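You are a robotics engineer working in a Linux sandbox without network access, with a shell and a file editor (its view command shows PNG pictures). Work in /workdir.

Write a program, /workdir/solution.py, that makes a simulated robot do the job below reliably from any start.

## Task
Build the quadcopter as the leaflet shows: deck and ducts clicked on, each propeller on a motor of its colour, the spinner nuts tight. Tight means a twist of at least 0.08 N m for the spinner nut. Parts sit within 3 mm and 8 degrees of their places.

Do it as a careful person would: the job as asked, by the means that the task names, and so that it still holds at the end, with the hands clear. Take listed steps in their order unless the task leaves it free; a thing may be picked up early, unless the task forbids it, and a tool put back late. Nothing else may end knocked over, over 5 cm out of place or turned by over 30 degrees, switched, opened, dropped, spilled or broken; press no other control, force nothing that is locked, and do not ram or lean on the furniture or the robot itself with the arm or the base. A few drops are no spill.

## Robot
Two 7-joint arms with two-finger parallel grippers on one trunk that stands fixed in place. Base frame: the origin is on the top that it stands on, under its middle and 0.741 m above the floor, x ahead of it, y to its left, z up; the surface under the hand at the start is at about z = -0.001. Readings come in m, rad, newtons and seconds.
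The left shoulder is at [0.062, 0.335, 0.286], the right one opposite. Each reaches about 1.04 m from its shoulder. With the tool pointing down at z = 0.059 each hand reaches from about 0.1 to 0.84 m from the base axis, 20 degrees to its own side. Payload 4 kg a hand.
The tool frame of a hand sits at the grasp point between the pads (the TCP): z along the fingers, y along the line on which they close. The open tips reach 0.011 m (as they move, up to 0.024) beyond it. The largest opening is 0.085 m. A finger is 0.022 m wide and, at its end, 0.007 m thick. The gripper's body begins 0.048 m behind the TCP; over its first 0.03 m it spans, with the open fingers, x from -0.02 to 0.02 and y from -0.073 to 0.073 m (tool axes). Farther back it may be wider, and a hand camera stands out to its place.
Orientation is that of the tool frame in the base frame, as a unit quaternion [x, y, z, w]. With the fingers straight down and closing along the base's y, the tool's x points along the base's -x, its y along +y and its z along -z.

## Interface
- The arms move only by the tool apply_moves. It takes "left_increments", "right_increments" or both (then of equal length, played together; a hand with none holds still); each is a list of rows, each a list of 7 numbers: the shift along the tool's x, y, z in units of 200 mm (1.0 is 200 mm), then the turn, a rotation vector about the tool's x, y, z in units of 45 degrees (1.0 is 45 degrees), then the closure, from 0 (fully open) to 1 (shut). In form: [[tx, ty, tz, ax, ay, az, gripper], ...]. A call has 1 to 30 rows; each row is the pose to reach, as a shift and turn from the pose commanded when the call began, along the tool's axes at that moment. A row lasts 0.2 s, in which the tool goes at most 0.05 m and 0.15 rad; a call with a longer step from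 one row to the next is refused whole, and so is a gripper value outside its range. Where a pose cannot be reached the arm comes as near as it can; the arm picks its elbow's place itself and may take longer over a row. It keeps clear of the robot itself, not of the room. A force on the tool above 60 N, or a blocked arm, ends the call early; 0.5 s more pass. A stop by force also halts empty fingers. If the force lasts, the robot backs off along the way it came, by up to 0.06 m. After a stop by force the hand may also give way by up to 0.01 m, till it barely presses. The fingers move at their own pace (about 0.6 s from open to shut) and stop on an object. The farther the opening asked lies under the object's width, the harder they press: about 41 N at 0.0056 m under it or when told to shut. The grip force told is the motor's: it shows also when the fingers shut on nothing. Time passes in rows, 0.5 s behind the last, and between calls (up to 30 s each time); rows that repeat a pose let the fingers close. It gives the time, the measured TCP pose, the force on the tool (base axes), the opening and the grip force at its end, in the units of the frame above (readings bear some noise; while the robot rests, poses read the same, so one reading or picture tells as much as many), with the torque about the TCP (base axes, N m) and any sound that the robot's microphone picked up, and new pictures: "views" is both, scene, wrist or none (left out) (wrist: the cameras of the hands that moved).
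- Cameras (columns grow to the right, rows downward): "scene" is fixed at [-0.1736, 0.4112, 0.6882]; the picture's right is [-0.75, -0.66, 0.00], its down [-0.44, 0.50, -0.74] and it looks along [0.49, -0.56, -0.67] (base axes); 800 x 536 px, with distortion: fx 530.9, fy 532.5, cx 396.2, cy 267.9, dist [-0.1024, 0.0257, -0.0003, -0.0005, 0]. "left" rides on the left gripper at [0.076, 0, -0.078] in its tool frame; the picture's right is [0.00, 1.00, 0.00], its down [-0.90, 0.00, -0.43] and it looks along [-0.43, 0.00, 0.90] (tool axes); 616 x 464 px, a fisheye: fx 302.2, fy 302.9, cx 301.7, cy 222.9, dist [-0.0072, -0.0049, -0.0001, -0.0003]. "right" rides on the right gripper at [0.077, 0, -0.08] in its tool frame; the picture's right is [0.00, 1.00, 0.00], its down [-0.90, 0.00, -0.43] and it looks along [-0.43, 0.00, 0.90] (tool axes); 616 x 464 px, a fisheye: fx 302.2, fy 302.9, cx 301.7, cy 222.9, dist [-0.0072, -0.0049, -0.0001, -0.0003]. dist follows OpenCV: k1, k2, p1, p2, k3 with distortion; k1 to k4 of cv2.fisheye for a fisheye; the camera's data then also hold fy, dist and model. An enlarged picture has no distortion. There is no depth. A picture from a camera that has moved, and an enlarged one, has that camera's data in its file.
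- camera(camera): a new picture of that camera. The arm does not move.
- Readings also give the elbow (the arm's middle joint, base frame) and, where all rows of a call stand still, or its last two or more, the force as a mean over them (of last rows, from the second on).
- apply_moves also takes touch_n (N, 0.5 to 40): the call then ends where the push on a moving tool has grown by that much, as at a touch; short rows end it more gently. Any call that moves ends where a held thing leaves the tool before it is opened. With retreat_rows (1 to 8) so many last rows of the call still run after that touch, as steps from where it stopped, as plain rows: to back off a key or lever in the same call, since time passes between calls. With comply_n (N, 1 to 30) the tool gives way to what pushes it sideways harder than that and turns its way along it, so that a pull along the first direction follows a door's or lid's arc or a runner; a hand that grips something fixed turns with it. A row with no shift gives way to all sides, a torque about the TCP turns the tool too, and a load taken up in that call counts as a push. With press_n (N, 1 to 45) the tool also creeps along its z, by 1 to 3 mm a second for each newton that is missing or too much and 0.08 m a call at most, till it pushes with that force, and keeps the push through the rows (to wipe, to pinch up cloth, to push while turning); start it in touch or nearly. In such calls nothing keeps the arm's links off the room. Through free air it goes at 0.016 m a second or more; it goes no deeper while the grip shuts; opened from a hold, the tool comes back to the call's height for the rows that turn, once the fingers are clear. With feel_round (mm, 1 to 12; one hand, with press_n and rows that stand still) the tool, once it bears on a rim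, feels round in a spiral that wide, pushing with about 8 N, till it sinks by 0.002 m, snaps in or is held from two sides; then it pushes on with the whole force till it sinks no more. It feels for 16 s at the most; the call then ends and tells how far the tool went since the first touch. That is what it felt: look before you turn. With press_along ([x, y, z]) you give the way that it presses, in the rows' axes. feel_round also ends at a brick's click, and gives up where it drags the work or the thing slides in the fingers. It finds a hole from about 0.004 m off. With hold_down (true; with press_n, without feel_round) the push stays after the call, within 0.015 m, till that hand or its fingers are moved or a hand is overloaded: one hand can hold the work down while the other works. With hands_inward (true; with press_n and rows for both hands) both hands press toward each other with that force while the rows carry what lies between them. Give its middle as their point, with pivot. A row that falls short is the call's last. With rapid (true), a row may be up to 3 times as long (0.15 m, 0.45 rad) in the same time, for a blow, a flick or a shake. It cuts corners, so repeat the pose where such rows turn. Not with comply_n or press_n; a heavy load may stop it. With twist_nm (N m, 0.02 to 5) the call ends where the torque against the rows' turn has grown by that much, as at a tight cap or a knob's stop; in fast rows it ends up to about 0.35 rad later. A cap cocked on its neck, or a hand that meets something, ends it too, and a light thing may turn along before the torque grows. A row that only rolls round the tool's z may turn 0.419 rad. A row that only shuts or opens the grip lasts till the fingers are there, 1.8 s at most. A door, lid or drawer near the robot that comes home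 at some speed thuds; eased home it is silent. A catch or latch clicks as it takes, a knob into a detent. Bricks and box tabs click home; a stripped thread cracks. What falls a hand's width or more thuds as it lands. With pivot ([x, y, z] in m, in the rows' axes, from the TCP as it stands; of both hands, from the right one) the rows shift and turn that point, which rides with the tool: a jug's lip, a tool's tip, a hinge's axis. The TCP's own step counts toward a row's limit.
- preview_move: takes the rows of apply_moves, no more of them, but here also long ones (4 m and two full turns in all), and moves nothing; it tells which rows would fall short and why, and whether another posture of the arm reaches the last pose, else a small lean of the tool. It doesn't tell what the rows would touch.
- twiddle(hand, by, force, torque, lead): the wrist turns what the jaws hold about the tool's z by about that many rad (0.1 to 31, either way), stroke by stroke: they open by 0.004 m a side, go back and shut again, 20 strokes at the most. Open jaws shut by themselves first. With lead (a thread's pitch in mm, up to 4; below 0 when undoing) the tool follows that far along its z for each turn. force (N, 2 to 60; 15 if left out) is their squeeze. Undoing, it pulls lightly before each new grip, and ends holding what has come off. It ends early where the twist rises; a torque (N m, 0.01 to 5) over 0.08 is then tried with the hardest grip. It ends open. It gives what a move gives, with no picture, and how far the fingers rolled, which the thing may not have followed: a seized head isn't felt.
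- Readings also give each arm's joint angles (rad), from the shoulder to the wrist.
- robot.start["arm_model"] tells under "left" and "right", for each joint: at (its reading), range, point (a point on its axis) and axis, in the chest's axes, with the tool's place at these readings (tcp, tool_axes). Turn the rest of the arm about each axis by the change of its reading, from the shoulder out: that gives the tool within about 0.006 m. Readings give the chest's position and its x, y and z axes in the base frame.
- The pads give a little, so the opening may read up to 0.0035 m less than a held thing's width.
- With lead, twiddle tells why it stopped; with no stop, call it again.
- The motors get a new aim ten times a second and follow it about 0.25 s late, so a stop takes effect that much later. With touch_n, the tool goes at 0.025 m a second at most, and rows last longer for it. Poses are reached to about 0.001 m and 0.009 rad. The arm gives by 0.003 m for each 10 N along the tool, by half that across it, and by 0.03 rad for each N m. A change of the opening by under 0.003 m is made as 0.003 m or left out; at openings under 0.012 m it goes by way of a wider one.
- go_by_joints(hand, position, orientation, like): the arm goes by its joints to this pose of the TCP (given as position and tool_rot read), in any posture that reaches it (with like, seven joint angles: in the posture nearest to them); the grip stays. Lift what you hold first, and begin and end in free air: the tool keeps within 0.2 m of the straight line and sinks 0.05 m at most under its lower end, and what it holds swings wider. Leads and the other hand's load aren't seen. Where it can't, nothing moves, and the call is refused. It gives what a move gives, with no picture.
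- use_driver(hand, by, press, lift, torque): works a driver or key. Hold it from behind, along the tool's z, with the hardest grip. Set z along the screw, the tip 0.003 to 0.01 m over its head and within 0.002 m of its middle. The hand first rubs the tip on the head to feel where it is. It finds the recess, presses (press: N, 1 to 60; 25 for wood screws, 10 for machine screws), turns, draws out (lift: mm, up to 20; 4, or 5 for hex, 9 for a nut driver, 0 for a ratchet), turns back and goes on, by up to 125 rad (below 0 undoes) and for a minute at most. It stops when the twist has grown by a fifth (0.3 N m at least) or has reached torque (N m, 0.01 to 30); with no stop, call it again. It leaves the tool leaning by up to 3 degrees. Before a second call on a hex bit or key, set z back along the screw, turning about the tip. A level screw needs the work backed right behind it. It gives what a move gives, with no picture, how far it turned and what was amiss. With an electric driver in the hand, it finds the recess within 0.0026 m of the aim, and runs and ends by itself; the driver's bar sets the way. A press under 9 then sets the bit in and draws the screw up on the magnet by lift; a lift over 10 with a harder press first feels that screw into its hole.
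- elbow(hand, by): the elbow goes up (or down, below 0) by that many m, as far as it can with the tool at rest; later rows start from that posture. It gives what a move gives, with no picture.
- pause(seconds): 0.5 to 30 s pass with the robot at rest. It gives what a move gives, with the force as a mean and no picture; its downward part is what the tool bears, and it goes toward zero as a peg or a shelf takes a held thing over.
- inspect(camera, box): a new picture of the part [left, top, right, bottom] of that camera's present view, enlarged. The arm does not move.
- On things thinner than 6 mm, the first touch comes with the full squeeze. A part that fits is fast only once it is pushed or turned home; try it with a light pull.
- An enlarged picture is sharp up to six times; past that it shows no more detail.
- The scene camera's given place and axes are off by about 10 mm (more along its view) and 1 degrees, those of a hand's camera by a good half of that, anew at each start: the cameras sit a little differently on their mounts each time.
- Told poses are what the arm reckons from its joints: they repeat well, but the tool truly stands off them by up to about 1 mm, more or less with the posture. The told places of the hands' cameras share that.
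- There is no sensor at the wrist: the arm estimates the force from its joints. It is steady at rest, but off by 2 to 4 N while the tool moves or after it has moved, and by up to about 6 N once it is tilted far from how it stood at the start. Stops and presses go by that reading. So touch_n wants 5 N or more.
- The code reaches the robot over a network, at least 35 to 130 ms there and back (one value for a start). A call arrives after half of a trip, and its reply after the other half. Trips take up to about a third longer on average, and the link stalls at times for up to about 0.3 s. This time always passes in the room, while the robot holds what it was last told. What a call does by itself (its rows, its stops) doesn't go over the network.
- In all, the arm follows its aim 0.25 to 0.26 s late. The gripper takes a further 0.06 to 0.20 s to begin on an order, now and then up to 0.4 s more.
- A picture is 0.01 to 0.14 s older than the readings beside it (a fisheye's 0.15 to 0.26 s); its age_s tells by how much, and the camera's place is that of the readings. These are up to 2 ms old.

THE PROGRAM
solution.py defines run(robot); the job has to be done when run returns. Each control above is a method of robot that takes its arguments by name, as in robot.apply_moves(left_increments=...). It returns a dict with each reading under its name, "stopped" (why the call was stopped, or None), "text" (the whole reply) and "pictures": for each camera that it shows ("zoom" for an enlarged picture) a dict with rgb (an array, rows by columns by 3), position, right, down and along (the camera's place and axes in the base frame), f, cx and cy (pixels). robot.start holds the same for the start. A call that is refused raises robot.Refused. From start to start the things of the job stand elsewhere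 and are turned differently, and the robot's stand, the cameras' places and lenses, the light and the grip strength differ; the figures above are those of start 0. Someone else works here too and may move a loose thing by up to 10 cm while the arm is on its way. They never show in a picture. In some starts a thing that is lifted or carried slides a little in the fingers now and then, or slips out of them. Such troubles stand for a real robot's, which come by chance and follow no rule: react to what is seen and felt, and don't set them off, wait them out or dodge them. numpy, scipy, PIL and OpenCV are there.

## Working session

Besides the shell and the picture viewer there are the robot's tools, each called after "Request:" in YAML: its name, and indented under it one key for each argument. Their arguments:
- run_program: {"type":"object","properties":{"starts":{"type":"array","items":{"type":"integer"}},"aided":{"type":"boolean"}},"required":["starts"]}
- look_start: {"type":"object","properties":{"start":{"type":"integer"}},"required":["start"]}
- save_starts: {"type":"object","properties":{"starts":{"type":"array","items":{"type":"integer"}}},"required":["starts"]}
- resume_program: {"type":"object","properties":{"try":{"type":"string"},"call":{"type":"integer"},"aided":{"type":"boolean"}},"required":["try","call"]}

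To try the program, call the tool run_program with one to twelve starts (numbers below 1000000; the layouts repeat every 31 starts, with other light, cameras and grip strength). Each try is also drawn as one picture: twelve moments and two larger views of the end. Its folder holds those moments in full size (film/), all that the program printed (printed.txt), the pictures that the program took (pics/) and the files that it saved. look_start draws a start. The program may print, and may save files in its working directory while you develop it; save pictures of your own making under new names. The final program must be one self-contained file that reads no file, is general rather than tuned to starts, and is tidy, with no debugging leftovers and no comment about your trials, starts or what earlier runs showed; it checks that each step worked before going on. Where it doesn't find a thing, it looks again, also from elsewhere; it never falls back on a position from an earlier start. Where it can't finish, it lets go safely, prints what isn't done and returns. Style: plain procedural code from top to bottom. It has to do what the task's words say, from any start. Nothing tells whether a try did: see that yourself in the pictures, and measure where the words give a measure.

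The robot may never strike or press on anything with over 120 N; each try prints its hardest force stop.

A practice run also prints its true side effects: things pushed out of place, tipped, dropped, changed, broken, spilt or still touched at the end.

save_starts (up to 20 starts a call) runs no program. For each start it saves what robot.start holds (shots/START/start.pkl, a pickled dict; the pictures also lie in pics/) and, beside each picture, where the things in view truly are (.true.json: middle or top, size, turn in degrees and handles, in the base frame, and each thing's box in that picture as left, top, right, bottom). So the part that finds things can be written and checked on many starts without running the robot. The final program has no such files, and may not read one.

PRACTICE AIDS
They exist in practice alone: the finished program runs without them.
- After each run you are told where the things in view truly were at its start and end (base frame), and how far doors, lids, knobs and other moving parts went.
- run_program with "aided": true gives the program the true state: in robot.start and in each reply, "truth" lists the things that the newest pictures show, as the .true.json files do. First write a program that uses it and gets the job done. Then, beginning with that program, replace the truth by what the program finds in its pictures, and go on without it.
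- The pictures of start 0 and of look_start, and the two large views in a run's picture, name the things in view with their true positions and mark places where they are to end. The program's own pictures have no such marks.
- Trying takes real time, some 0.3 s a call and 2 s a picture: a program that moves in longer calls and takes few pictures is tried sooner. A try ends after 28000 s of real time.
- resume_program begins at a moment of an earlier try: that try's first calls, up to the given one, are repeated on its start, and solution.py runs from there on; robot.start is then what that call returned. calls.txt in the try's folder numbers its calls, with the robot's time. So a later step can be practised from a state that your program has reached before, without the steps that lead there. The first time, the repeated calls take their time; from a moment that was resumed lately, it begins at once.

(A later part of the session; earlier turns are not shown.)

```bash
cd /workdir && cat src/h_plan.py
```

```text
# ---------------------------------------------------------------- choosing a grasp

def tips_on(grip, approach, floors):
    """Where the finger tips go, in the part's axes, so that the pads cover most of the faces; and how much they cover.

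    A floor is a direction and the level along it that both corners of the tips have to stay above.
    """
    across, upward, edge = np.cross(grip["axis"], grip["up"]), grip["up"], np.cross(grip["axis"], approach)
    ticks, shares = np.arange(-16, 16.1, 0.4), np.linspace(-0.8, 0.8, 5)
    tips = (grip["centre"] + ticks[:, None, None] * across + ticks[:, None] * upward).reshape(-1, 3)
    for up, level in floors:
        tips = tips[tips @ up - 11 * abs(edge @ up) >= level - 0.05]
    if not len(tips):
        return None, 0.0
    spots = grip["centre"] + (shares[:, None, None] * grip["span"][0] * across + shares[:, None] * grip["span"][1] * upward).reshape(-1, 3)
    depth, aside = (tips[:, None] - spots) @ approach, np.abs((tips[:, None] - spots) @ edge)
    cover = (np.min if grip["pinch"] else np.mean)(np.clip(np.minimum(depth, 11 - aside) / 2 + 0.25, 0, 1), axis=1)
    best = np.argmax(cover - 0.01 * np.abs((tips - grip["centre"]) @ edge) + 0.002 * np.minimum(depth.min(1), 3))
    return tips[best], cover[best]


def holds(thing, source, target, seating):
    """The ways to hold a part that is to go from one pose to another, as the tool's poses in the part's axes."""
    name, facts, found = thing["kind"], KINDS[thing["kind"]], []
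    bounds = [(way, level + 2 + min(len(thing["failures"]), 4)) for way, level in walls()]
    depths = [world["table"] + 1.2] + [middle_of(thing)[2] - 2] * has_fallen(name, middle_of(thing))
    for grip, angle, lowest in itertools.product(facts["grips"], range(-180, 180, 10), depths):
        approach = turn(grip["axis"] * angle * DEG)[:3, :3] @ -grip["up"]
        leans = [angle_between(approach, -pose[2, :3]) / DEG for pose in (source, target)]
        even = abs(source[2, :3] @ grip["axis"]) < 0.6 and abs(target[2, :3] @ grip["axis"]) < 0.2
        if not even or leans[0] > 72 or leans[1] > (facts["slant"] if seating else 70) + 2:
            continue
        if grip["slack"] and (seating or min(source[2, 2], target[2, 2]) < 0.99):
            continue
        if grip["pinch"] and min(source[2, :3] @ grip["up"], target[2, :3] @ grip["up"]) < 0.95:
            continue
        if approach[2] > 0.01 if grip["ledge"] else grip["floor"] is None and (seating or approach[2] < 0):
            continue
        floors = [(way @ source[:3, :3], level - way @ source[:3, 3] + abs(way @ source[:3, :3] @ grip["axis"]) * (grip["width"] / 2 + 11))
                  for way, level in ((Z, lowest), *bounds)]
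        if not seating:
            floors.append((target[2, :3], world["table"] + (1.2 if leans[1] < 5 else -4.5) - target[2, 3]))
        if seating or grip["ledge"]:
            floors.append((Z, grip["floor"]))
        if name == "frame" and things_of("battery", "seated"):
            floors.append((Z, 7 + leans[0]))
        tips, cover = tips_on(grip, approach, floors)
        for side in (-1, 1) if cover > (0.9 if grip["pinch"] and not world["leeway"] else 0.3) else ():
            tool = shift(*tips - tip_reach(grip["width"]) * approach)
            tool[:3, :3] = np.array([np.cross(side * grip["axis"], approach), side * grip["axis"], approach]).T
            under = sum(max(0.0, -pose[2, :3] @ tool[:3, 0] - 0.55) for pose in (source, target))
            cost = sum(leans) / 20 + 6 * (1 - cover) + 10 * under + 0.12 * (grip["width"] - facts["grips"][0]["width"])
            centres, radii = balls_on_tool([source @ tool, target @ tool], grip["width"])
            if (centres[..., 2] - radii)[:, radii > 8].min() > world["table"] + 1:
                found.append({"tool": tool, "width": grip["width"], "slack": grip["slack"], "cost": cost + 3 * grip["slack"] ** 0.3})
    return sorted(found, key=lambda hold: hold["cost"])


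def stations(grasp):
    """The poses that a hand passes at a grasp: just short of it, drawn back from it, and lifted."""
    return [shift(0, 0, 2) @ grasp, grasp @ shift(0, 0, -45), shift(0, 0, 22) @ grasp]


def strain(hand, thing, pose, hold, opening):
    """How awkward it is to have the open hand round a part at a pose, and to come there; None if it cannot be done."""
    poses = stations(pose @ hold["tool"])
    joints = clear_posture(hand, poses, opening, ignore=[thing])
    if joints is None or hand_room(hand, [poses[0] @ shift(0, 0, -back) for back in range(3, 40, 3)], opening, ignore=[thing]).min() < 0:
        return None
    return np.abs(joints) @ [0, 0, 2, 0, 0.5, 0, 0.3] + 1.5 * max(0.0, abs(joints[3] - 1.6) - 0.6) + 5 * max(0.0, 0.4 - abs(joints[5]))


def ways_to_pick(thing, target, seating):
    """Every hand and hold with which a part can be picked up so as to end turned like the target, the best first."""
    source = at_rest(thing["kind"], thing["pose"], world["table"])
    source, ways = thing["pose"] if source is None else source, []
    for hold, hand in itertools.product(holds(thing, source, target, seating), HANDS):
        for play in (16, 8) if world["arms"][hand]["calibrated"] and not (hold["slack"] and len(ways) > 9) else ():
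            opening = min(85, hold["width"] + hold["slack"] + play)
            cost = strain(hand, thing, source, hold, opening)
            if cost is not None:
                failures = sum(tried == hand and gap(tool, hold["tool"])[1] < 0.1 for tried, tool in thing["failures"])
                cost += hold["cost"] + 0.5 * world["arms"][hand]["parked"] + 4 / play + failures
                ways.append({**hold, "hand": hand, "opening": opening, "cost": cost})
                break
    return sorted(ways, key=lambda way: way["cost"])


def plan_seating(thing, seat):
    """The best way to take a part straight to its seat on the frame, or None."""
    frame, count, plans = things_of("frame")[0], KINDS[thing["kind"]]["symmetry"], []
    for way in ways_to_pick(thing, frame["pose"] @ seat, True):
        if plans and way["cost"] > min(plan["cost"] for plan in plans):
            break
        for k in range(count):
            target = seat @ turn(Z * 2 * PI * k / count)
            cost = strain(way["hand"], thing, frame["pose"] @ target, way, way["width"] + 8)
            if cost is not None:
                outward = (target @ way["tool"])[:2, 0] @ seat[:2, 3] / 100
                plans.append({**way, "target": target, "cost": way["cost"] + cost + 0.7 + outward})
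    return min(plans, key=lambda plan: plan["cost"], default=None)


def fixed_distance(points):
    """The distance to everything that stays where it is, and to a strip along the table's open edge."""
    brink = np.maximum(points @ world["room"]["axes"][:, 0] - world["room"]["front"] - 80, points[:, 2] - world["table"])
    return np.min([room_distance(points), brink] + [distance_to(model, pose, points) for model, pose in world["fixtures"]], axis=0)


def reaches_of(points):
    return np.array([np.linalg.norm((points - shoulder_of(hand))[:, :2], axis=1) for hand in HANDS])


def ease_of(points):
    """For each hand, how far the points lie within the ring where it works with ease."""
    idle = np.array([[not world["arms"][hand]["calibrated"]] for hand in HANDS])
    return np.minimum(reaches_of(points) - 278, 700 - reaches_of(points)) - 1000 * idle


def table_spots(stride, room):
    """A grid of the places on the table that are in easy reach and have so much room round them."""
    spots = CELLS[::stride, ::stride][world["room"]["inside"][::stride, ::stride]] + world["table"] * Z
    return spots[(ease_of(spots).max(0) > 0) & (fixed_distance(spots + 8 * Z) > room)]


def motors_at(pose):
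    return apply(pose, [(x, y, 0) for x, y, _ in MOTORS])


def in_the_way(name, pose, finger_room=24):
    """The loose parts that lie where such a part is to go; a nut also needs room for the fingers."""
    found = []
    for thing in things_of(None, "loose"):
        points = apply(thing["pose"], KINDS[thing["kind"]]["model"]["edges"][::3, :3]) * [1, 1, 0] + (pose[2, 3] + 10) * Z
        room = np.linalg.norm((points - pose[:3, 3])[:, :2], axis=1).min() - KINDS[name]["radius"]
        if name == "frame" and room < 60:
            room = distance_to(model_of(name), pose, points + 2 * Z).min() - 8
        if thing["kind"] != "frame" and room < (finger_room if thing["kind"] == "nut" and name in ("frame", "duct") else 3):
            found.append(thing)
    return found


def building_sites(away):
    """Poses of the frame in which a hand can work and turn over every seat; first those about so far from where it is."""
    here = things_of("frame")[0]["pose"]
    poses = [here] + [shift(*spot) @ turn(Z * (yaw_of(here) + k * PI / 8)) for spot in table_spots(5, 60) for k in range(-4, 4)]
    seats = np.vstack([np.vstack([motors_at(pose), pose[:3, 3]]) for pose in poses])
    spare = np.min([ease_of(seats).max(0), reaches_of(seats).min(0) - 180, fixed_distance(seats + 8 * Z) - 44,
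                    fixed_distance(seats + 138 * Z) - 112], axis=0).reshape(-1, 5).min(1)
    least = min(6, spare.max() - 10)
    if not away and spare[0] > least - (14 if things_of(None, "seated") else 6):
        return [here]
    poses = sorted((pose for pose, room in zip(poses, spare) if room > least), key=lambda pose: abs(gap(pose, here)[0] - away))[:400]
    return sorted(poses, key=lambda pose: len(in_the_way("frame", pose)) + abs(gap(pose, here)[0] - away) / 150 + gap(pose, here)[1])


def free_spots(thing, hands):
    """Bare places on the table, in reach of the hands, with room for a part and the fingers; the handiest first."""
    spots = table_spots(4, 20)
    room = fixed_distance(spots + 8 * Z)
    for other in things_of(None, "loose", "lost"):
        if other is not thing and other["pose"] is not None:
            room = np.minimum(room, distance_to(KINDS[other["kind"]]["model"], other["pose"], spots + 10 * Z))
    for place, radius in [(motor, 68) for motor in motors_at(world["site"])] + world["taken"]:
        room = np.minimum(room, np.linalg.norm(spots - place, axis=1) - radius)
    room -= KINDS[thing["kind"]]["radius"]
    ease = ease_of(spots) - 5
    merit = np.minimum(room, 45) + 0.2 * np.clip(ease, -40, 100).sum(0) + 0.2 * np.minimum(fixed_distance(spots + 110 * Z), 130)
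    chosen = []
    for k in np.argsort(0.04 * np.linalg.norm(spots - middle_of(thing), axis=1) - merit):
        reached = any(ease[HANDS.index(hand), k] > 0 for hand in hands)
        if room[k] > 10 and reached and all(np.linalg.norm(spots[k] - spot) > 55 for spot in chosen):
            chosen.append(spots[k])
    return chosen[:16]


def plan_setting(thing, ways, targets):
    """The ways to set a part down on the table at any of the targets, the best first."""
    costs = [(way, target, strain(way["hand"], thing, shift(0, 0, 2.5) @ target, way, min(85, way["width"] + way["slack"] + 12)))
             for way in ways for target in targets]
    plans = [{**way, "target": target, "cost": way["cost"] + cost} for way, target, cost in costs if cost is not None]
    return sorted(plans, key=lambda plan: plan["cost"])


def plan_shift(thing, rest, suits, ways=None):
    """A way to set a part down at a bare place, lying as rest says, in a pose for which suits is true; or None."""
    ways = ways or ways_to_pick(thing, shift(0, 0, world["table"]) @ rest, False)
    for some in filter(None, (ways[:4], ways[4:14])):
        for spot in free_spots(thing, {way["hand"] for way in some}):
            targets = [shift(*spot) @ turn(Z * (yaw_of(thing["pose"] @ inverse(rest)) + k * PI / 6)) @ rest for k in range(12)]
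            for plan in plan_setting(thing, some, [target for target in targets if max(gap(target, thing["pose"]) / np.array([20, 0.3])) > 1])[:4]:
                before, thing["pose"] = thing["pose"], plan["target"]
                good, thing["pose"] = suits(thing), before
                if good:
                    return plan
    return None


def next_rests(thing):
    """The ways to set a part down that bring it nearer to upright; a flat one on its back is leant so that it falls over."""
    facts, level = KINDS[thing["kind"]], thing["pose"][2, 2]
    if facts["height"] > 0.8 * facts["radius"]:
        halfway = [rest for rest in facts["rests"] if abs(rest[2, 2]) < 0.1]
    else:
        halfway = [shift(0, 0, z) @ lying(facts, turn(way * lean * DEG)) for lean in (51, 61) for z in (12, 24) for way in (X, -X, Y, -Y)]
    return [HERE] * bool(level > -0.6) + halfway * bool(level < -0.5)


def can_stand_up(thing):
    return any(ways_to_pick(thing, shift(0, 0, world["table"]) @ rest, False) for rest in next_rests(thing))


def plan_handier(thing, suits):
    """A way to stand a part upright where suits is true, or else to lay it down where it can be stood up."""
    alike = [rest for rest in KINDS[thing["kind"]]["rests"] if rest[2, 2] < 0.9 and rest[2, :3] @ thing["pose"][2, :3] > 0.6]
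    plans = (plan_shift(thing, rest, suits if rest is HERE else can_stand_up) for rest in next_rests(thing) + alike * (thing["moves"] < 6))
    return next(filter(None, plans), None)
```

```bash
cd /workdir && cat src/c_parts.py && cat tmp/c.py && cat ed.py && cat dryall.sh
```

```text
# ---------------------------------------------------------------- the kit

HUES = {"red": (-15, 30, 0.55), "orange": (38, 70, 0.9), "yellow": (72, 98, 0.85), "green": (108, 140, 0.6),
        "board": (128, 168, 0.28), "teal": (166, 205, 0.3), "blue": (208, 265, 0.3)}
COLOURS = [*HUES, "grey", "wood"]
WOOD = np.array([0.19, -0.38])
HERE = np.eye(4)
MOTORS = [(68, 50, "orange"), (-68, 50, "green"), (-68, -50, "orange"), (68, -50, "green")]


def frame_model():
    model = new_model()
    add_prism(model, shift(0, -4), 44, 124, 3, 9, 12, "grey", fillet=1.0, pitch=5)
    for x, y, colour in MOTORS:
        at, i, j = shift(x, y), np.sign(x), np.sign(y)
        add_round(model, at, 34, 9, 12, fillet=1.0, pitch=5)
        add_prism(model, at @ turn(Z * np.arctan2(32 * j, 50 * i)) @ shift(-35), 50, 14.8, 0, 9, 12, fillet=1.0, pitch=5)
        add_round(model, at, 21.9, 12, 24.8, colour)
        add_solid(model, at, 18.4, 18.4, 9.2, 24.8, 27.1)
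        add_loop(model, at, 18.5, 18.5, 9.25, 27.1)
        for point in outline(12, 12, 6, 3)[0]:
            add_patch(model, at, point + 27.1 * Z, Z, colour)
        add_solid(model, at, 4.6, 4.6, 2.3, 27.1, 42.3)
        add_loop(model, at, 4.8, 4.8, 2.4, 43.0, fillet=1.4)
        for z in (37, 38, 39, 40, 41):
            add_limb(model, at, z * Z, 2.45)
        add_round(model, shift(15 * i, 4 + 34 * j), 6.3, 12, 37.9, "blue")
        add_round(model, shift(15 * i, 4 + 34 * j), 3.8, 37.9, 42.7)
        add_round(model, shift(15.25 * i, 4 + 15.25 * j), 6.2, 12, 15.6, "red")
        add_round(model, shift(15.25 * i, 4 + 15.25 * j), 2.8, 15.6, 22.7)
    add_tray(model, shift(0, -52), 20, 17, 12, 12, 19.7)
    return finished(model)


def add_tray(model, at, sx, sy, base, floor, top):
    """Four walls with a lead-in round a pocket of sx by sy."""
    add_solid(model, at, sx + 6.2, sy + 6.2, 0, base - 1, floor)
    add_solid(model, at, sx + 6.2, sy + 6.2, 0, floor, top - 1.25, 3.1)
    add_solid(model, at, sx + 6.2, sy + 6.2, 0, floor, top, 1.5)
    add_loop(model, at, sx + 6.2, sy + 6.2, 0, top)
    add_loop(model, at, sx + 6.2, sy + 6.2, 0, base + 0.3, -1)
    add_loop(model, at, sx, sy, 0, top - 1.25, 1, -1)
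    add_loop(model, at, sx, sy, 0, floor + 0.3, -1, -1)


def camera_model():
    model = new_model()
    add_prism(model, HERE, 18.9, 16, 1, 0, 28, "yellow", fillet=1.0, pitch=1.5)
    add_round(model, shift(0, 0, 19) @ turn(X * PI / 2), 13.3, 8, 19, "grey", pitch=2)
    for point in outline(14, 11, 0, 4)[0]:
        add_patch(model, HERE, point, -Z, "yellow")
    return finished(model)


def board_model():
    model = new_model()
    add_prism(model, HERE, 38, 38, 3.2, 0, 1.9, "board", pitch=2)
    add_solid(model, HERE, 21.5, 22, 0, 1.9, 6.7)
    add_loop(model, HERE, 21.8, 22, 0, 2.2, -1)
    for i, j in itertools.product((-1, 1), repeat=2):
        add_hole(model, shift(15.25 * i, 15.25 * j), 3.8, 1.9)
        for z in (4, 6, 8, 10, 12):
            add_limb(model, HERE, [10.3 * i, 10.6 * j, z], 0.45)
    for x in (-10, -6, -2, 2, 6, 10):
        add_solid(model, shift(x), 1.4, 22, 0, 6.7, 14.1)
        add_loop(model, shift(x), 1.4, 22, 0, 14.1, pitch=4.5)
        add_patch(model, shift(x), 14.1 * Z, Z, "grey")
        for y in (-7, 0, 7):
            add_patch(model, HERE, [x, y, 0], -Z, "board")
    return finished(model)


def deck_model():
    model = new_model()
    add_prism(model, HERE, 42.1, 80.1, 3.3, 0, 2.5, "grey")
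    add_tray(model, HERE, 31, 53, 2.5, 2.5, 13.75)
    for i, j in itertools.product((-1, 1), repeat=2):
        add_hole(model, shift(15 * i, 34 * j), 4.6, 2.5)
    for point in outline(34, 56, 0, 6)[0]:
        add_patch(model, HERE, point + 13.75 * Z, Z, "grey")
        add_patch(model, HERE, point, -Z, "grey")
    return finished(model)


def battery_model():
    model = new_model()
    add_prism(model, HERE, 30.1, 52, 1.75, 0, 28, fillet=1.75)
    for j in (-1, 1):
        for x in range(-12, 13, 3):
            add_edge(model, HERE, np.array([x, 11.7 * j, 28.1]), Z, j * Y)
        for a, y in itertools.product((-9, 0, 9), (15, 22)):
            add_patch(model, HERE, [a, j * y, 28], Z, "red")
            add_patch(model, HERE, [a, j * y, 0], -Z, "red")
            add_patch(model, HERE, [a, j * 26, y - 4], j * Y, "red")
            for i in (-1, 1):
                add_patch(model, HERE, [15 * i, j * y, 14 + a], i * X, "red")
        for a in (-9, 0, 9):
            add_patch(model, HERE, [a, 9 * j, 28], Z, "grey")
            add_patch(model, HERE, [15 * j, a, 20], j * X, "grey")
            add_patch(model, HERE, [a, 6 * j, 0], -Z, "red")
    return finished({**model, "label": np.mgrid[-11:11.1:0.5, -8:8.1:0.5, 28:29].T[0]})


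def duct_model():
    model = new_model()
    add_solid(model, HERE, 84, 84, 42, 0, 12, 1.9)
    add_solid(model, HERE, 85, 85, 42.5, 12, 22, 1.2)
    add_solid(model, HERE, 87, 87, 43.5, 22, 26.5, 1.2)
    add_loop(model, HERE, 88, 88, 44, 26.9, pitch=3.5)
    add_loop(model, HERE, 80, 80, 40, 0, -1, -1, pitch=3.5)
    add_loop(model, HERE, 84, 84, 42, 0, -1, pitch=3.5)
    add_round(model, HERE, 30, 0, 6.6, "teal", wall=3.65, pitch=2)
    for point, normal in zip(*outline(86, 86, 43, 10)):
        add_patch(model, HERE, point + 26.9 * Z, Z, "teal")
        add_patch(model, HERE, point - 2 * normal, -Z, "teal")
        add_patch(model, HERE, point + 14 * Z - 2 * normal, -normal, "teal")
    for k in range(4):
        add_prism(model, turn(Z * k * PI / 2) @ shift(27.5), 26, 6, 0, 0.2, 3.4, "teal", pitch=3)
    return finished(model)


def propeller_model(colour, twist):
    model = new_model()
    add_round(model, HERE, 13.95, 0, 8.3, colour, pitch=1.2)
    add_loop(model, HERE, 5.1, 5.1, 2.55, 8.3, 1, -1, pitch=1)
    for k in range(2):
        at = turn(Z * k * PI) @ shift(21.3, 0, 4.1) @ turn(X * twist)
        add_solid(model, at, 33, 10, 5, -0.5, 0)
        for a in np.arange(-130, 131, 10) * DEG:
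            add_edge(model, at, np.array([17 * np.cos(a), 6.75 * np.sin(a), 0]), Z,
                     unit(np.array([6.75 * np.cos(a), 17 * np.sin(a), 0])))
        for x, y in itertools.product((-9, -3, 3, 9, 13), (-2.5, 2.5)):
            add_patch(model, at, [x, y, 0.3], Z, colour)
    return finished(model)


def nut_model():
    model = new_model()
    add_round(model, HERE, 16.35, 0, 12, pitch=1.2)
    add_loop(model, HERE, 5.2, 5.2, 2.6, 0, -1, -1)
    for a in np.arange(6, 84, 7) * DEG:
        add_limb(model, HERE, (12 + 9.45 * np.sin(a)) * Z, 7.55 * np.cos(a), 0.8 * np.tan(a))
    for diameter, top in ((14, 14.5), (11.5, 17.5), (7, 20)):
        add_solid(model, HERE, diameter, diameter, diameter / 2, 12, top)
    for normal in outline(8, 8, 4, 2)[1]:
        for radius, z, slope in ((8.2, 3, 0), (8.2, 9, 0), (7.2, 15, 0.3), (5.2, 19, 0.9), (2.6, 20.9, 2.2)):
            add_patch(model, HERE, radius * normal + z * Z, unit(normal + slope * Z), "grey")
    return finished({**model, "mirror": True})


def grip(axis, width, centre, span, floor=None, ledge=False, up=Z):
    """Two opposite faces to hold: their middle, half extent (across, up), and the lowest place for the finger tips.

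    The floor always counts where the part has a ledge there, and otherwise only when it is set into its seat.
    A grip without a floor is for taking the part from its underside.
    """
    return {"axis": axis, "width": width, "centre": np.array(centre, float), "span": span, "floor": floor, "ledge": ledge,
            "up": up, "slack": 0.0, "pinch": False}


def aslant(main, length, most=75):
    """Grips at an angle to a main one. They need a wider opening, and serve only to carry a part to a better place."""
    return [{**main, "axis": apply(turn(Z * a), main["axis"]), "slack": main["width"] * (np.cos(a) - 1) + length * abs(np.sin(a))}
            for a in np.r_[-most:0:15, 15:most + 1:15] * DEG]


def box_grips(sx, sy, *faces):
    return [grip(X, sx, *faces), grip(Y, sy, *faces), *aslant(grip(X, sx, *faces), sy)]


def pinch(skin, up, angle):
    """A level grip on a lying part, by the two points of its skin that the pads meet first."""
    axis = apply(turn(up * angle), Y)
    a, b = skin[np.argmax(skin @ axis)], skin[np.argmin(skin @ axis)]
    span = (np.abs([np.cross(axis, up), up] @ (a - b)) / 2 + 1) / 0.8
    return {**grip(axis, (a - b) @ axis, (a + b) / 2, span, 3, up=up), "pinch": True}


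def nut_grips(rests):
    """A nut is held by its flats; a lying one that leaves no room for that is taken askew or pinched by its ends."""
    model = nut_model()
    skin = np.vstack([-0.01 * Z, model["edges"][:, :3]] + [limb[:3] + limb[6] * outline(8, 8, 4, 0.3)[1] for limb in model["limbs"]])
    flats = [grip(axis, 16.3, (0, 0, 6), (4, 5.5), 3) for axis in outline(8, 8, 4, 2)[1][:6] @ turn(Z * PI / 12)[:3, :3]]
    skewed = [grip(np.cos(a) * Y + np.sin(a) * Z, 16.3 + 9.3 * abs(a), (0, 0, 9.5), (8, 1.5), 3, up=X) for a in np.r_[-30, -15, 15, 30] * DEG]
    return flats + skewed + [pinch(skin, turn(rest * DEG)[2, :3], angle * DEG) for rest in rests for angle in range(40, 141, 10)]


def lying(facts, rotation):
    """The pose of a part so turned that touches the level zero, with its middle over the origin."""
    pose, edges = rotation @ shift(0, 0, -facts["height"] / 2), facts["model"]["edges"]
    return shift(0, 0, -(apply(pose, edges[:, :3])[:, 2] - edges[:, 9]).min()) @ pose


def kind(title, model, count, symmetry, radius, height, colours, area, grips, rests=(HERE,), lead=0.0, slant=0, proud=0.0, press=None):
    """The facts about one kind of part.

    Radius and height bound the part, and area bounds its outline on the map. Rests are the ways it can lie, the usual
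    one first: poses, or turns in degrees. Lead is how far it slides into its seat, with the hand leaning by up to slant
    degrees; it then still stands proud by so much. Press gives the fingers' opening, their level on the part and the
    forces that push it home.
    """
    facts = {"title": title, "model": model, "count": count, "symmetry": symmetry, "radius": radius, "height": height,
             "colours": colours.split(), "area": area, "grips": grips, "lead": lead, "slant": slant, "proud": proud, "press": press}
    return {**facts, "rests": [rest if rest.ndim == 2 else lying(facts, turn(rest * DEG)) for rest in rests]}


PEG = 16.1
HUB = grip(Y, 14, (0, 0, 4.5), (2, 3), 1.3)
CLICK = [18, 27, 36, 45]
KINDS = {
    "duct": kind("duct", duct_model(), 4, 4, 44, 27, "teal", (4500, 12500),
                 [grip(way, 4, 40.5 * way + 16 * Z, (3, 8), 6, True) for way in outline(8, 8, 4, 2)[1]]
                 + [grip(np.cross(Z, way), 6, 28 * way + 1.8 * Z, (3, 1.5)) for way in (X, -X, Y, -Y)],
                 [HERE, 180 * Y], lead=15, press=(36, 3.4, CLICK)),
    "frame": kind("frame", frame_model(), 1, 1, 102, 44, "grey", (8000, 50000), [grip(X, 44, (0, 0, 10), (8, 2), 4)]),
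    "camera": kind("camera", camera_model(), 1, 1, 20, 28, "yellow", (400, 2100),
                   [grip(X, 19, (0, 0, 19), (7, 7), 11), grip(Y, 27.5, (0, -5.7, 19), (4, 4), 11),
                    *aslant(grip(X, 19, (0, -4, 19), (6, 6), 11), 30)],
                   [HERE, 90 * Y, -90 * Y, -90 * X, 180 * Y, 48 * X], lead=8, slant=30),
    "board": kind("flight board", board_model(), 1, 2, 26, 14, "grey board", (1150, 2900),
                  box_grips(21.6, 22, (0, 0, 9), (10, 4), 5, True) + [grip(axis, 38, (0, 0, 1), (8, 1)) for axis in (X, Y)],
                  [HERE, 180 * Y, 124 * X, 124 * Y], lead=7, slant=20),
    "deck": kind("deck", deck_model(), 1, 2, 45, 14, "grey", (1400, 6000),
                 box_grips(37.2, 59.2, (0, 0, 9), (10, 4), 3.8, True) + [grip(X, 42.1, (0, 0, 1.2), (8, 1))],
                 [HERE, 180 * Y, 102 * Y], lead=5, press=(13, 2.7, CLICK)),
    "battery": kind("battery", battery_model(), 1, 2, 30, 28, "red", (900, 4800),
                    box_grips(30, 52, (0, 0, 19), (9, 7), 14.5),
                    [HERE, 90 * Y, 180 * Y, 90 * X], lead=9.5, slant=20, proud=2.6, press=(13, 28, [30])),
    "orange": kind("orange propeller", propeller_model("orange", 16.7 * DEG), 2, 2, 38, 8.3, "orange", (650, 1900),
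                   [HUB, *aslant(HUB, 60, 30)], [shift(0, 0, PEG), HERE], lead=16.5, slant=40),
    "green": kind("green propeller", propeller_model("green", -16.7 * DEG), 2, 2, 38, 8.3, "green", (650, 1900),
                  [HUB, *aslant(HUB, 60, 30)], [shift(0, 0, PEG), HERE], lead=16.5, slant=40),
    "nut": kind("spinner nut", nut_model(), 4, 12, 12, 21.4, "grey", (30, 1000), nut_grips([90 * Y, 117 * Y]),
                [90 * Y, HERE, 117 * Y], lead=5, proud=3.6),
}
STEPS = [[("camera", shift(0, -51.3, 12.3)), ("board", shift(0, 4, 16.2))],
         [("deck", shift(0, 4, 38.1))],
         [("battery", shift(0, 4, 40.6))],
         [("duct", shift(x, y, 12)) for x, y, _ in MOTORS],
         [(colour, shift(x, y, 27.6) @ turn(Z * PI / 2)) for x, y, colour in MOTORS],
         [("nut", shift(x, y, 36)) for x, y, _ in MOTORS]]

import sys; sys.argv=sys.argv[:1]
__name__='x'
exec(open('/workdir/dry.py').read())
load('runs/043_start94')
nut=things_of('nut')[1]
for t in things_of(None):
    if t is not nut and t['kind'] not in('frame','nut'): t['state']='lost'
model=nut_model()
skin = np.vstack([-0.01 * Z, model["edges"][:, :3]] + [limb[:3] + limb[6] * outline(8, 8, 4, 0.3)[1] for limb in model["limbs"]])
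def margins(rel,w):
    p=apply(inverse(rel),skin); o=[]
    for q in (p[p[:,1].argmax()],p[p[:,1].argmin()]): o+=[11-abs(q[0]),tip_reach(w)-q[2]]
    a,b=p[p[:,1].argmax()],p[p[:,1].argmin()]
    return np.round(o,1), round(np.degrees(angle_between(a-b,Y)))
for lee in (False,True):
  world['leeway']=lee
  for w in ways_to_pick(nut, shift(0,0,world['table'])@KINDS['nut']['rests'][0], False)[:14]:
    g=nut['pose']@w['tool']
    print('%.1f'%w['width'],'cost %.1f'%w['cost'],'skew %.0f'%np.degrees(np.arcsin(abs(w['tool'][2,1]))),'lean %.0f'%(angle_between(g[:3,2],-Z)/DEG),g[:3,3],'from',np.degrees(np.arctan2(-g[1,2],-g[0,2])).round(),margins(w['tool'],w['width']),margins(inverse(nut['pose'])@turned('nut',nut['pose'],Z*-7*DEG)@w['tool'],w['width']))
  print()
def sub(f, *pairs):
    p='/workdir/src/'+f+'.py' if '/' not in f else '/workdir/'+f; s=open(p).read()
    for a,b in zip(pairs[::2],pairs[1::2]):
        assert s.count(a)==1,(f,s.count(a),a)
        s=s.replace(a,b)
    open(p,'w').write(s)
def fn(f, name, text):
    import re
    p='/workdir/src/'+f+'.py'; s=open(p).read()
    a=s.index('def '+name+'('); m=re.search(r'\n\n\n(?=\S)',s[a:]); b=a+m.start() if m else len(s.rstrip('\n'))
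    s=s[:a]+text.strip('\n')+s[b:] if text else s[:a].rstrip('\n')+s[b:]
    open(p,'w').write(s)
export OMP_NUM_THREADS=1 OPENBLAS_NUM_THREADS=1; cd /workdir; cat worlds.txt | xargs -P2 -n1 timeout 400 python3 dry.py 2>&1
```

```bash
cd /workdir && cat src/i_work.py
```

```text
# ---------------------------------------------------------------- handling

def holding(hand):
    """Whether the fingers still stand on the part that they took."""
    arm = world["arms"][hand]
    return 86.5 - 85.5 * arm["closure"] < opening_of(hand) < arm["width"] + 2.2 and reading(hand, "grasp_force") > 8


def let_go(hand, state, play=10.0, back=45.0):
    """Opens the fingers and draws them back; state is what has become of the part."""
    arm = world["arms"][hand]
    thing, held = arm["load"]
    move_thing(thing, tool_pose(hand) @ held)
    thing["state"], arm["load"] = state, None
    if (state == "lost" or thing["pose"][2, 2] < 0.8 and thing["kind"] != "nut") and thing["kind"] != "frame":
        world["falls"].append((thing["kind"], middle_of(thing)))
    set_opening(hand, min(85.5, arm["width"] + play))
    if back:
        glide(hand, tool_pose(hand) @ shift(0, 0, -back), step=6)


def grasp_at(hand, thing, hold):
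    """The tool's pose for a hold. Close by the arm's base it is turned a little aside; the fingers then turn the part along."""
    grasps = [turned(thing["kind"], thing["pose"], Z * a * DEG) @ hold for a in (0, -7, 7, -14, 14)]
    cramped = np.linalg.norm((grasps[0][:3, 3] - shoulder_of(hand))[:2]) < 150
    return next((grasp for grasp in grasps if cramped and not meets_body(hand, grasp @ shift(0, 0, 2))), grasps[0])


def take_hold(thing, plan):
    """Grips a part as planned; False if it has moved or the fingers do not get round it."""
    hand, hold, planned = plan["hand"], plan["tool"], thing["pose"]
    arm = world["arms"][hand]
    thing["failures"].append((hand, hold))
    if not park(other_hand(hand)):
        return False
    set_opening(hand, plan["opening"])
    if not travel(hand, planned @ hold @ shift(0, 0, -45), *stations(planned @ hold)):
        return False
    for reach in (12, 3):
        if not still_there(hand, thing, reach):
            return False
        grasp = grasp_at(hand, thing, hold)
        if not (can_glide(hand, stations(grasp)[0], [thing]) and arrive(hand, grasp @ shift(0, 0, -22))):
            return False
    touched = glide(hand, grasp, step=2.0, touch_n=7)["stopped"]
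    if gap(tool_pose(hand), grasp)[0] > (2 if touched else 4):
        glide(hand, grasp @ shift(0, 0, -45), step=6)
        return False
    set_opening(hand, KINDS[thing["kind"]]["grips"][0]["width"] - 12)
    thing.update(state="held", source=thing["pose"])
    arm.update(load=(thing, shift(*(inverse(tool_pose(hand)) @ grasp)[:3, 3] * [1, 0, 1]) @ inverse(hold)), aslant=plan["slack"] > 0,
               width=plan["width"] + np.clip(opening_of(hand) + 1 - plan["width"], 0, plan["slack"]))
    if not holding(hand):
        let_go(hand, "loose", plan["opening"] - plan["width"])
        return False
    return True


def lift(hand):
    """Takes the gripped part up; False if it did not come along."""
    thing, grasp = world["arms"][hand]["load"][0], world["arms"][hand]["aim"]
    glide(hand, shift(0, 0, 45 if can_glide(hand, shift(0, 0, 45) @ grasp, [thing]) else 22) @ grasp, step=4)
    if not holding(hand):
        let_go(hand, "lost", back=0)
        return False
    thing["failures"].clear()
    return True


def set_down(hand, target):
    """Sets the held part down on the table; False if it cannot get there or the place is taken."""
    arm = world["arms"][hand]
    thing, target = arm["load"][0], shift(0, 0, arm["table"] - world["table"]) @ target
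    tool = target @ inverse(arm["load"][1])
    world["taken"].append((target[:3, 3], 30))
    if not travel(hand, shift(0, 0, 36) @ tool, *stations(tool)) or not holding(hand):
        return False
    if not arm["aslant"]:
        sight_load(hand)
    tool = target @ inverse(arm["load"][1])
    corners = apply(tool, [(x, 0, tip_reach(arm["width"])) for x in (-11, 11)])
    tool = shift(0, 0, max(0.3, arm["table"] + 0.7 - corners[:, 2].min())) @ tool
    if not can_glide(hand, shift(0, 0, 6) @ tool, [thing]):
        return False
    glide(hand, shift(0, 0, 32) @ tool, step=6)
    if not glide(hand, shift(0, 0, 6) @ tool, step=4, touch_n=8)["stopped"]:
        glide(hand, tool, step=1.2, touch_n=7)
    if gap(tool_pose(hand), tool)[0] > 5 or not holding(hand):
        glide(hand, shift(0, 0, 45) @ tool, step=6)
        return False
    world["taken"].pop()
    let_go(hand, "loose", 14)
    move_thing(thing, target)
    return still_there(hand, thing, 8)


def roll_out(nut):
    """Rolls a lying nut away from what it lies against, under the end face of the shut fingers."""
    middle, centre = middle_of(nut), np.r_[apply(nut["pose"], 6 * Z)[:2], world["table"] + 8.2]
    ways = np.outer([1, -1], unit(np.cross(nut["pose"][:3, 2], Z)))
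    gains = fixed_distance(centre + 20 * ways) - fixed_distance(centre[None])
    way, strokes = ways[gains.argmax()], itertools.product((0, 10, 18, 21, 24, 27, 30), (16, 12, 8), (1, -1), HANDS)
    for lean, length, side, hand in strokes if gains.max() > 8 else ():
        tool = pointing(np.arctan2(*side * way[1::-1]), -side * lean * DEG)
        start = shift(*centre) @ tool @ shift(side * (8 - length), 0, -8.2 - tip_reach(0))
        end = shift(*length * way) @ start @ shift(side * length)
        poses = [start @ shift(0, 0, -40), start, end, end @ shift(0, 0, -40)]
        if world["arms"][hand]["calibrated"] and clear_posture(hand, poses, 0, ignore=[nut]) is not None and park(other_hand(hand)):
            nut["rolls"] += 1
            set_opening(hand, 0)
            if travel(hand, *poses) and still_there(hand, nut, 3):
                found = shift(*middle_of(nut) - middle)
                glide(hand, found @ start, step=3, touch_n=8)
                if gap(tool_pose(hand), found @ start)[0] < 3:
                    send(hand, list(found @ np.array([start] * 5 + [*np.linspace(start, end, length + 2)])), press_n=8)
                glide(hand, tool_pose(hand) @ shift(0, 0, -40), step=4)
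                nut["pose"] = shift(*length * way) @ nut["pose"]
                still_there(hand, nut, 20)
            return True
    return False


def slide_leaflet():
    """Pushes the leaflet a little way from the wall with the shut fingers, to make room for a hand beside it."""
    hand, axes = "right", world["room"]["axes"]
    depth, side = (CELLS[world["room"]["leaflets"] == 0] @ axes)[:, :2].T
    edge = np.sort(side)[10]
    corner = shift(*axes @ [np.sort(depth[side < edge + 40])[5], edge, world["table"]]) @ turn(Z * yaw_of(axes))
    for tilt, yaw in itertools.product((60, 40), (0, -20, 20)):
        start, end = (corner @ shift(70, aside, 136) @ pointing(yaw * DEG, tilt * DEG) @ shift(0, 0, -7) for aside in (-24, SLIDE - 13.5))
        poses = [start @ shift(0, 0, -40), start, end @ shift(0, 0, -40)]
        if clear_posture(hand, poses, 0) is not None and park(other_hand(hand)):
            set_opening(hand, 0)
            if travel(hand, *poses, end) and arrive(hand, start, 4):
                glide(hand, end, step=2, touch_n=8)
                world["slot"] = edge + SLIDE - gap(tool_pose(hand), end)[0] - 2
                glide(hand, shift(*-8 * axes[:, 1]) @ tool_pose(hand))
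                glide(hand, tool_pose(hand) @ shift(0, 0, -40), step=8)
                take_stock(hand)
                return True
    return False


def height_over(hand, seat):
    """How far the held part is above its seat."""
    return (inverse(things_of("frame")[0]["pose"] @ seat) @ tool_pose(hand) @ world["arms"][hand]["load"][1])[2, 3]


def sight_frame(hand, reach):
    frame = things_of("frame")[0]
    if frame["state"] != "lost" and not sight(hand, frame, reach):
        frame["state"] = "lost"
    return frame["state"] != "lost"


def keep_to_frame(hand):
    """Measures the frame; if it has been moved, finds it and takes the hand back to where it stood over it."""
    frame, opening = things_of("frame")[0], opening_of(hand)
    stand = inverse(frame["pose"]) @ tool_pose(hand)
    for _ in range(3):
        if gap(frame["pose"] @ stand, tool_pose(hand))[0] < 4 and sight_frame(hand, 8):
            return True
        look_round(frame)
        if frame["state"] != "lost" and park(other_hand(hand)):
            set_opening(hand, opening)
            travel(hand, frame["pose"] @ stand)
    return False


def insert(hand, seat):
    """Brings the held part over its seat, lines it up by sight and lowers it; False if it does not go in."""
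    arm, frame = world["arms"][hand], things_of("frame")[0]
    lead, hover = KINDS[arm["load"][0]["kind"]]["lead"], max(45, OVERHEAD - seat[2, 3])

    def aim(height):
        return frame["pose"] @ shift(0, 0, height) @ seat @ inverse(arm["load"][1])

    def line_up(reach):
        return (holding(hand) and sight_load(hand) and sight_frame(hand, reach)
                and can_glide(hand, aim(6)) and arrive(hand, aim(lead + 2 + reach / 3)))

    if frame["state"] == "lost" or not travel(hand, aim(hover), *stations(aim(0))):
        return False
    top, world["snapped"] = tool_pose(hand)[2, 3], False
    if line_up(10) and line_up(3):
        send(hand, [aim(height) for height in np.arange(lead + 2, -1.1, -1.0)], touch_n=12)
        for force in (12, 20, 0):
            if not (sight_frame(hand, 3) or world["snapped"]):
                break
            sight_load(hand)
            if world["snapped"] or height_over(hand, seat) < 2.4:
                return True
            if force and holding(hand):
                send(hand, [arm["aim"]] * 2, press_n=force, feel_round=force / 6, press_along=(-arm["aim"][2, :3]).tolist())
    glide(hand, shift(0, 0, top - tool_pose(hand)[2, 3]) @ tool_pose(hand), step=4)
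    return False


def press_home(name, seat):
    """Presses with the finger tips on a part that lies on its seat, harder and harder, till it snaps in.

    Returns the hand that stands over the seat afterwards, if any.
    """
    frame, (opening, level, forces) = things_of("frame")[0], KINDS[name]["press"]
    stands = [(hand, seat @ shift(0, 0, level + tip_reach(opening) + 6) @ pointing(k * PI / 2)) for hand in HANDS for k in range(4)]
    stands.sort(key=lambda entry: gap(frame["pose"] @ entry[1], tool_pose(entry[0]))[1] + 4 * world["arms"][entry[0]]["parked"])
    for hand, stand in stands:
        poses = [shift(0, 0, z) @ frame["pose"] @ stand for z in (40, 3)]
        if world["arms"][hand]["calibrated"] and clear_posture(hand, poses, opening) is not None and park(other_hand(hand)):
            set_opening(hand, opening)
            if not (travel(hand, *poses) and keep_to_frame(hand) and arrive(hand, frame["pose"] @ stand)):
                return None
            glide(hand, frame["pose"] @ shift(0, 0, -8.5) @ stand, step=1.5, touch_n=7)
            for force in forces:
                if not world["snapped"]:
                    send(hand, [world["arms"][hand]["aim"]] * 6, press_n=force)
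            for height in (6, 20, 45):
                glide(hand, frame["pose"] @ shift(0, 0, height) @ stand, step=8)
            return hand
    return None


def tighten(hand):
    """Screws the nut between the fingers down till the twist has risen to half as much again as is asked."""
    arm, reply = world["arms"][hand], {"stopped": None}
    for _ in range(5):
        if not reply["stopped"]:
            reply = note(world["robot"].twiddle(hand=hand, by=14, lead=1.0, torque=0.12))
    arm["closure"] = 1 - (arm["width"] + 10) / 85.5
    track_aim(hand)
    return "torque asked" in (reply["stopped"] or "")
```

```bash
cd /workdir && timeout 500 python3 tmp/c.py; nproc
```

```text
23.1 cost 9.4 skew 50 lean 60 [  98.49 -448.92   14.73] from 24.0 (array([5.6, 2.9, 4.7, 6. ]), 8) (array([6.5, 1.5, 4.7, 6.2]), 12)
23.5 cost 9.5 skew 60 lean 60 [  99.04 -445.63   14.7 ] from 34.0 (array([5.7, 2.9, 6.3, 3.3]), 2) (array([6.5, 1.5, 5.7, 4.4]), 7)
22.3 cost 9.7 skew 40 lean 60 [  97.69 -451.73   14.76] from 14.0 (array([5.8, 2.7, 3.4, 8.4]), 15) (array([6.6, 1.3, 3.4, 8.4]), 20)

23.1 cost 9.4 skew 50 lean 60 [  98.49 -448.92   14.73] from 24.0 (array([5.6, 2.9, 4.7, 6. ]), 8) (array([6.5, 1.5, 4.7, 6.2]), 12)
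23.5 cost 9.5 skew 60 lean 60 [  99.04 -445.63   14.7 ] from 34.0 (array([5.7, 2.9, 6.3, 3.3]), 2) (array([6.5, 1.5, 5.7, 4.4]), 7)
22.3 cost 9.7 skew 40 lean 60 [  97.69 -451.73   14.76] from 14.0 (array([5.8, 2.7, 3.4, 8.4]), 15) (array([6.6, 1.3, 3.4, 8.4]), 20)
22.3 cost 10.9 skew 40 lean 50 [  95.32 -452.32   17.45] from 14.0 (array([6. , 2.3, 2.7, 7.4]), 15) (array([7. , 1.1, 2.6, 7.5]), 20)
22.3 cost 14.0 skew 40 lean 50 [  95.32 -452.32   17.45] from 14.0 (array([2.7, 7.4, 6. , 2.3]), 15) (array([2.6, 7.5, 7. , 1.1]), 20)

2
```

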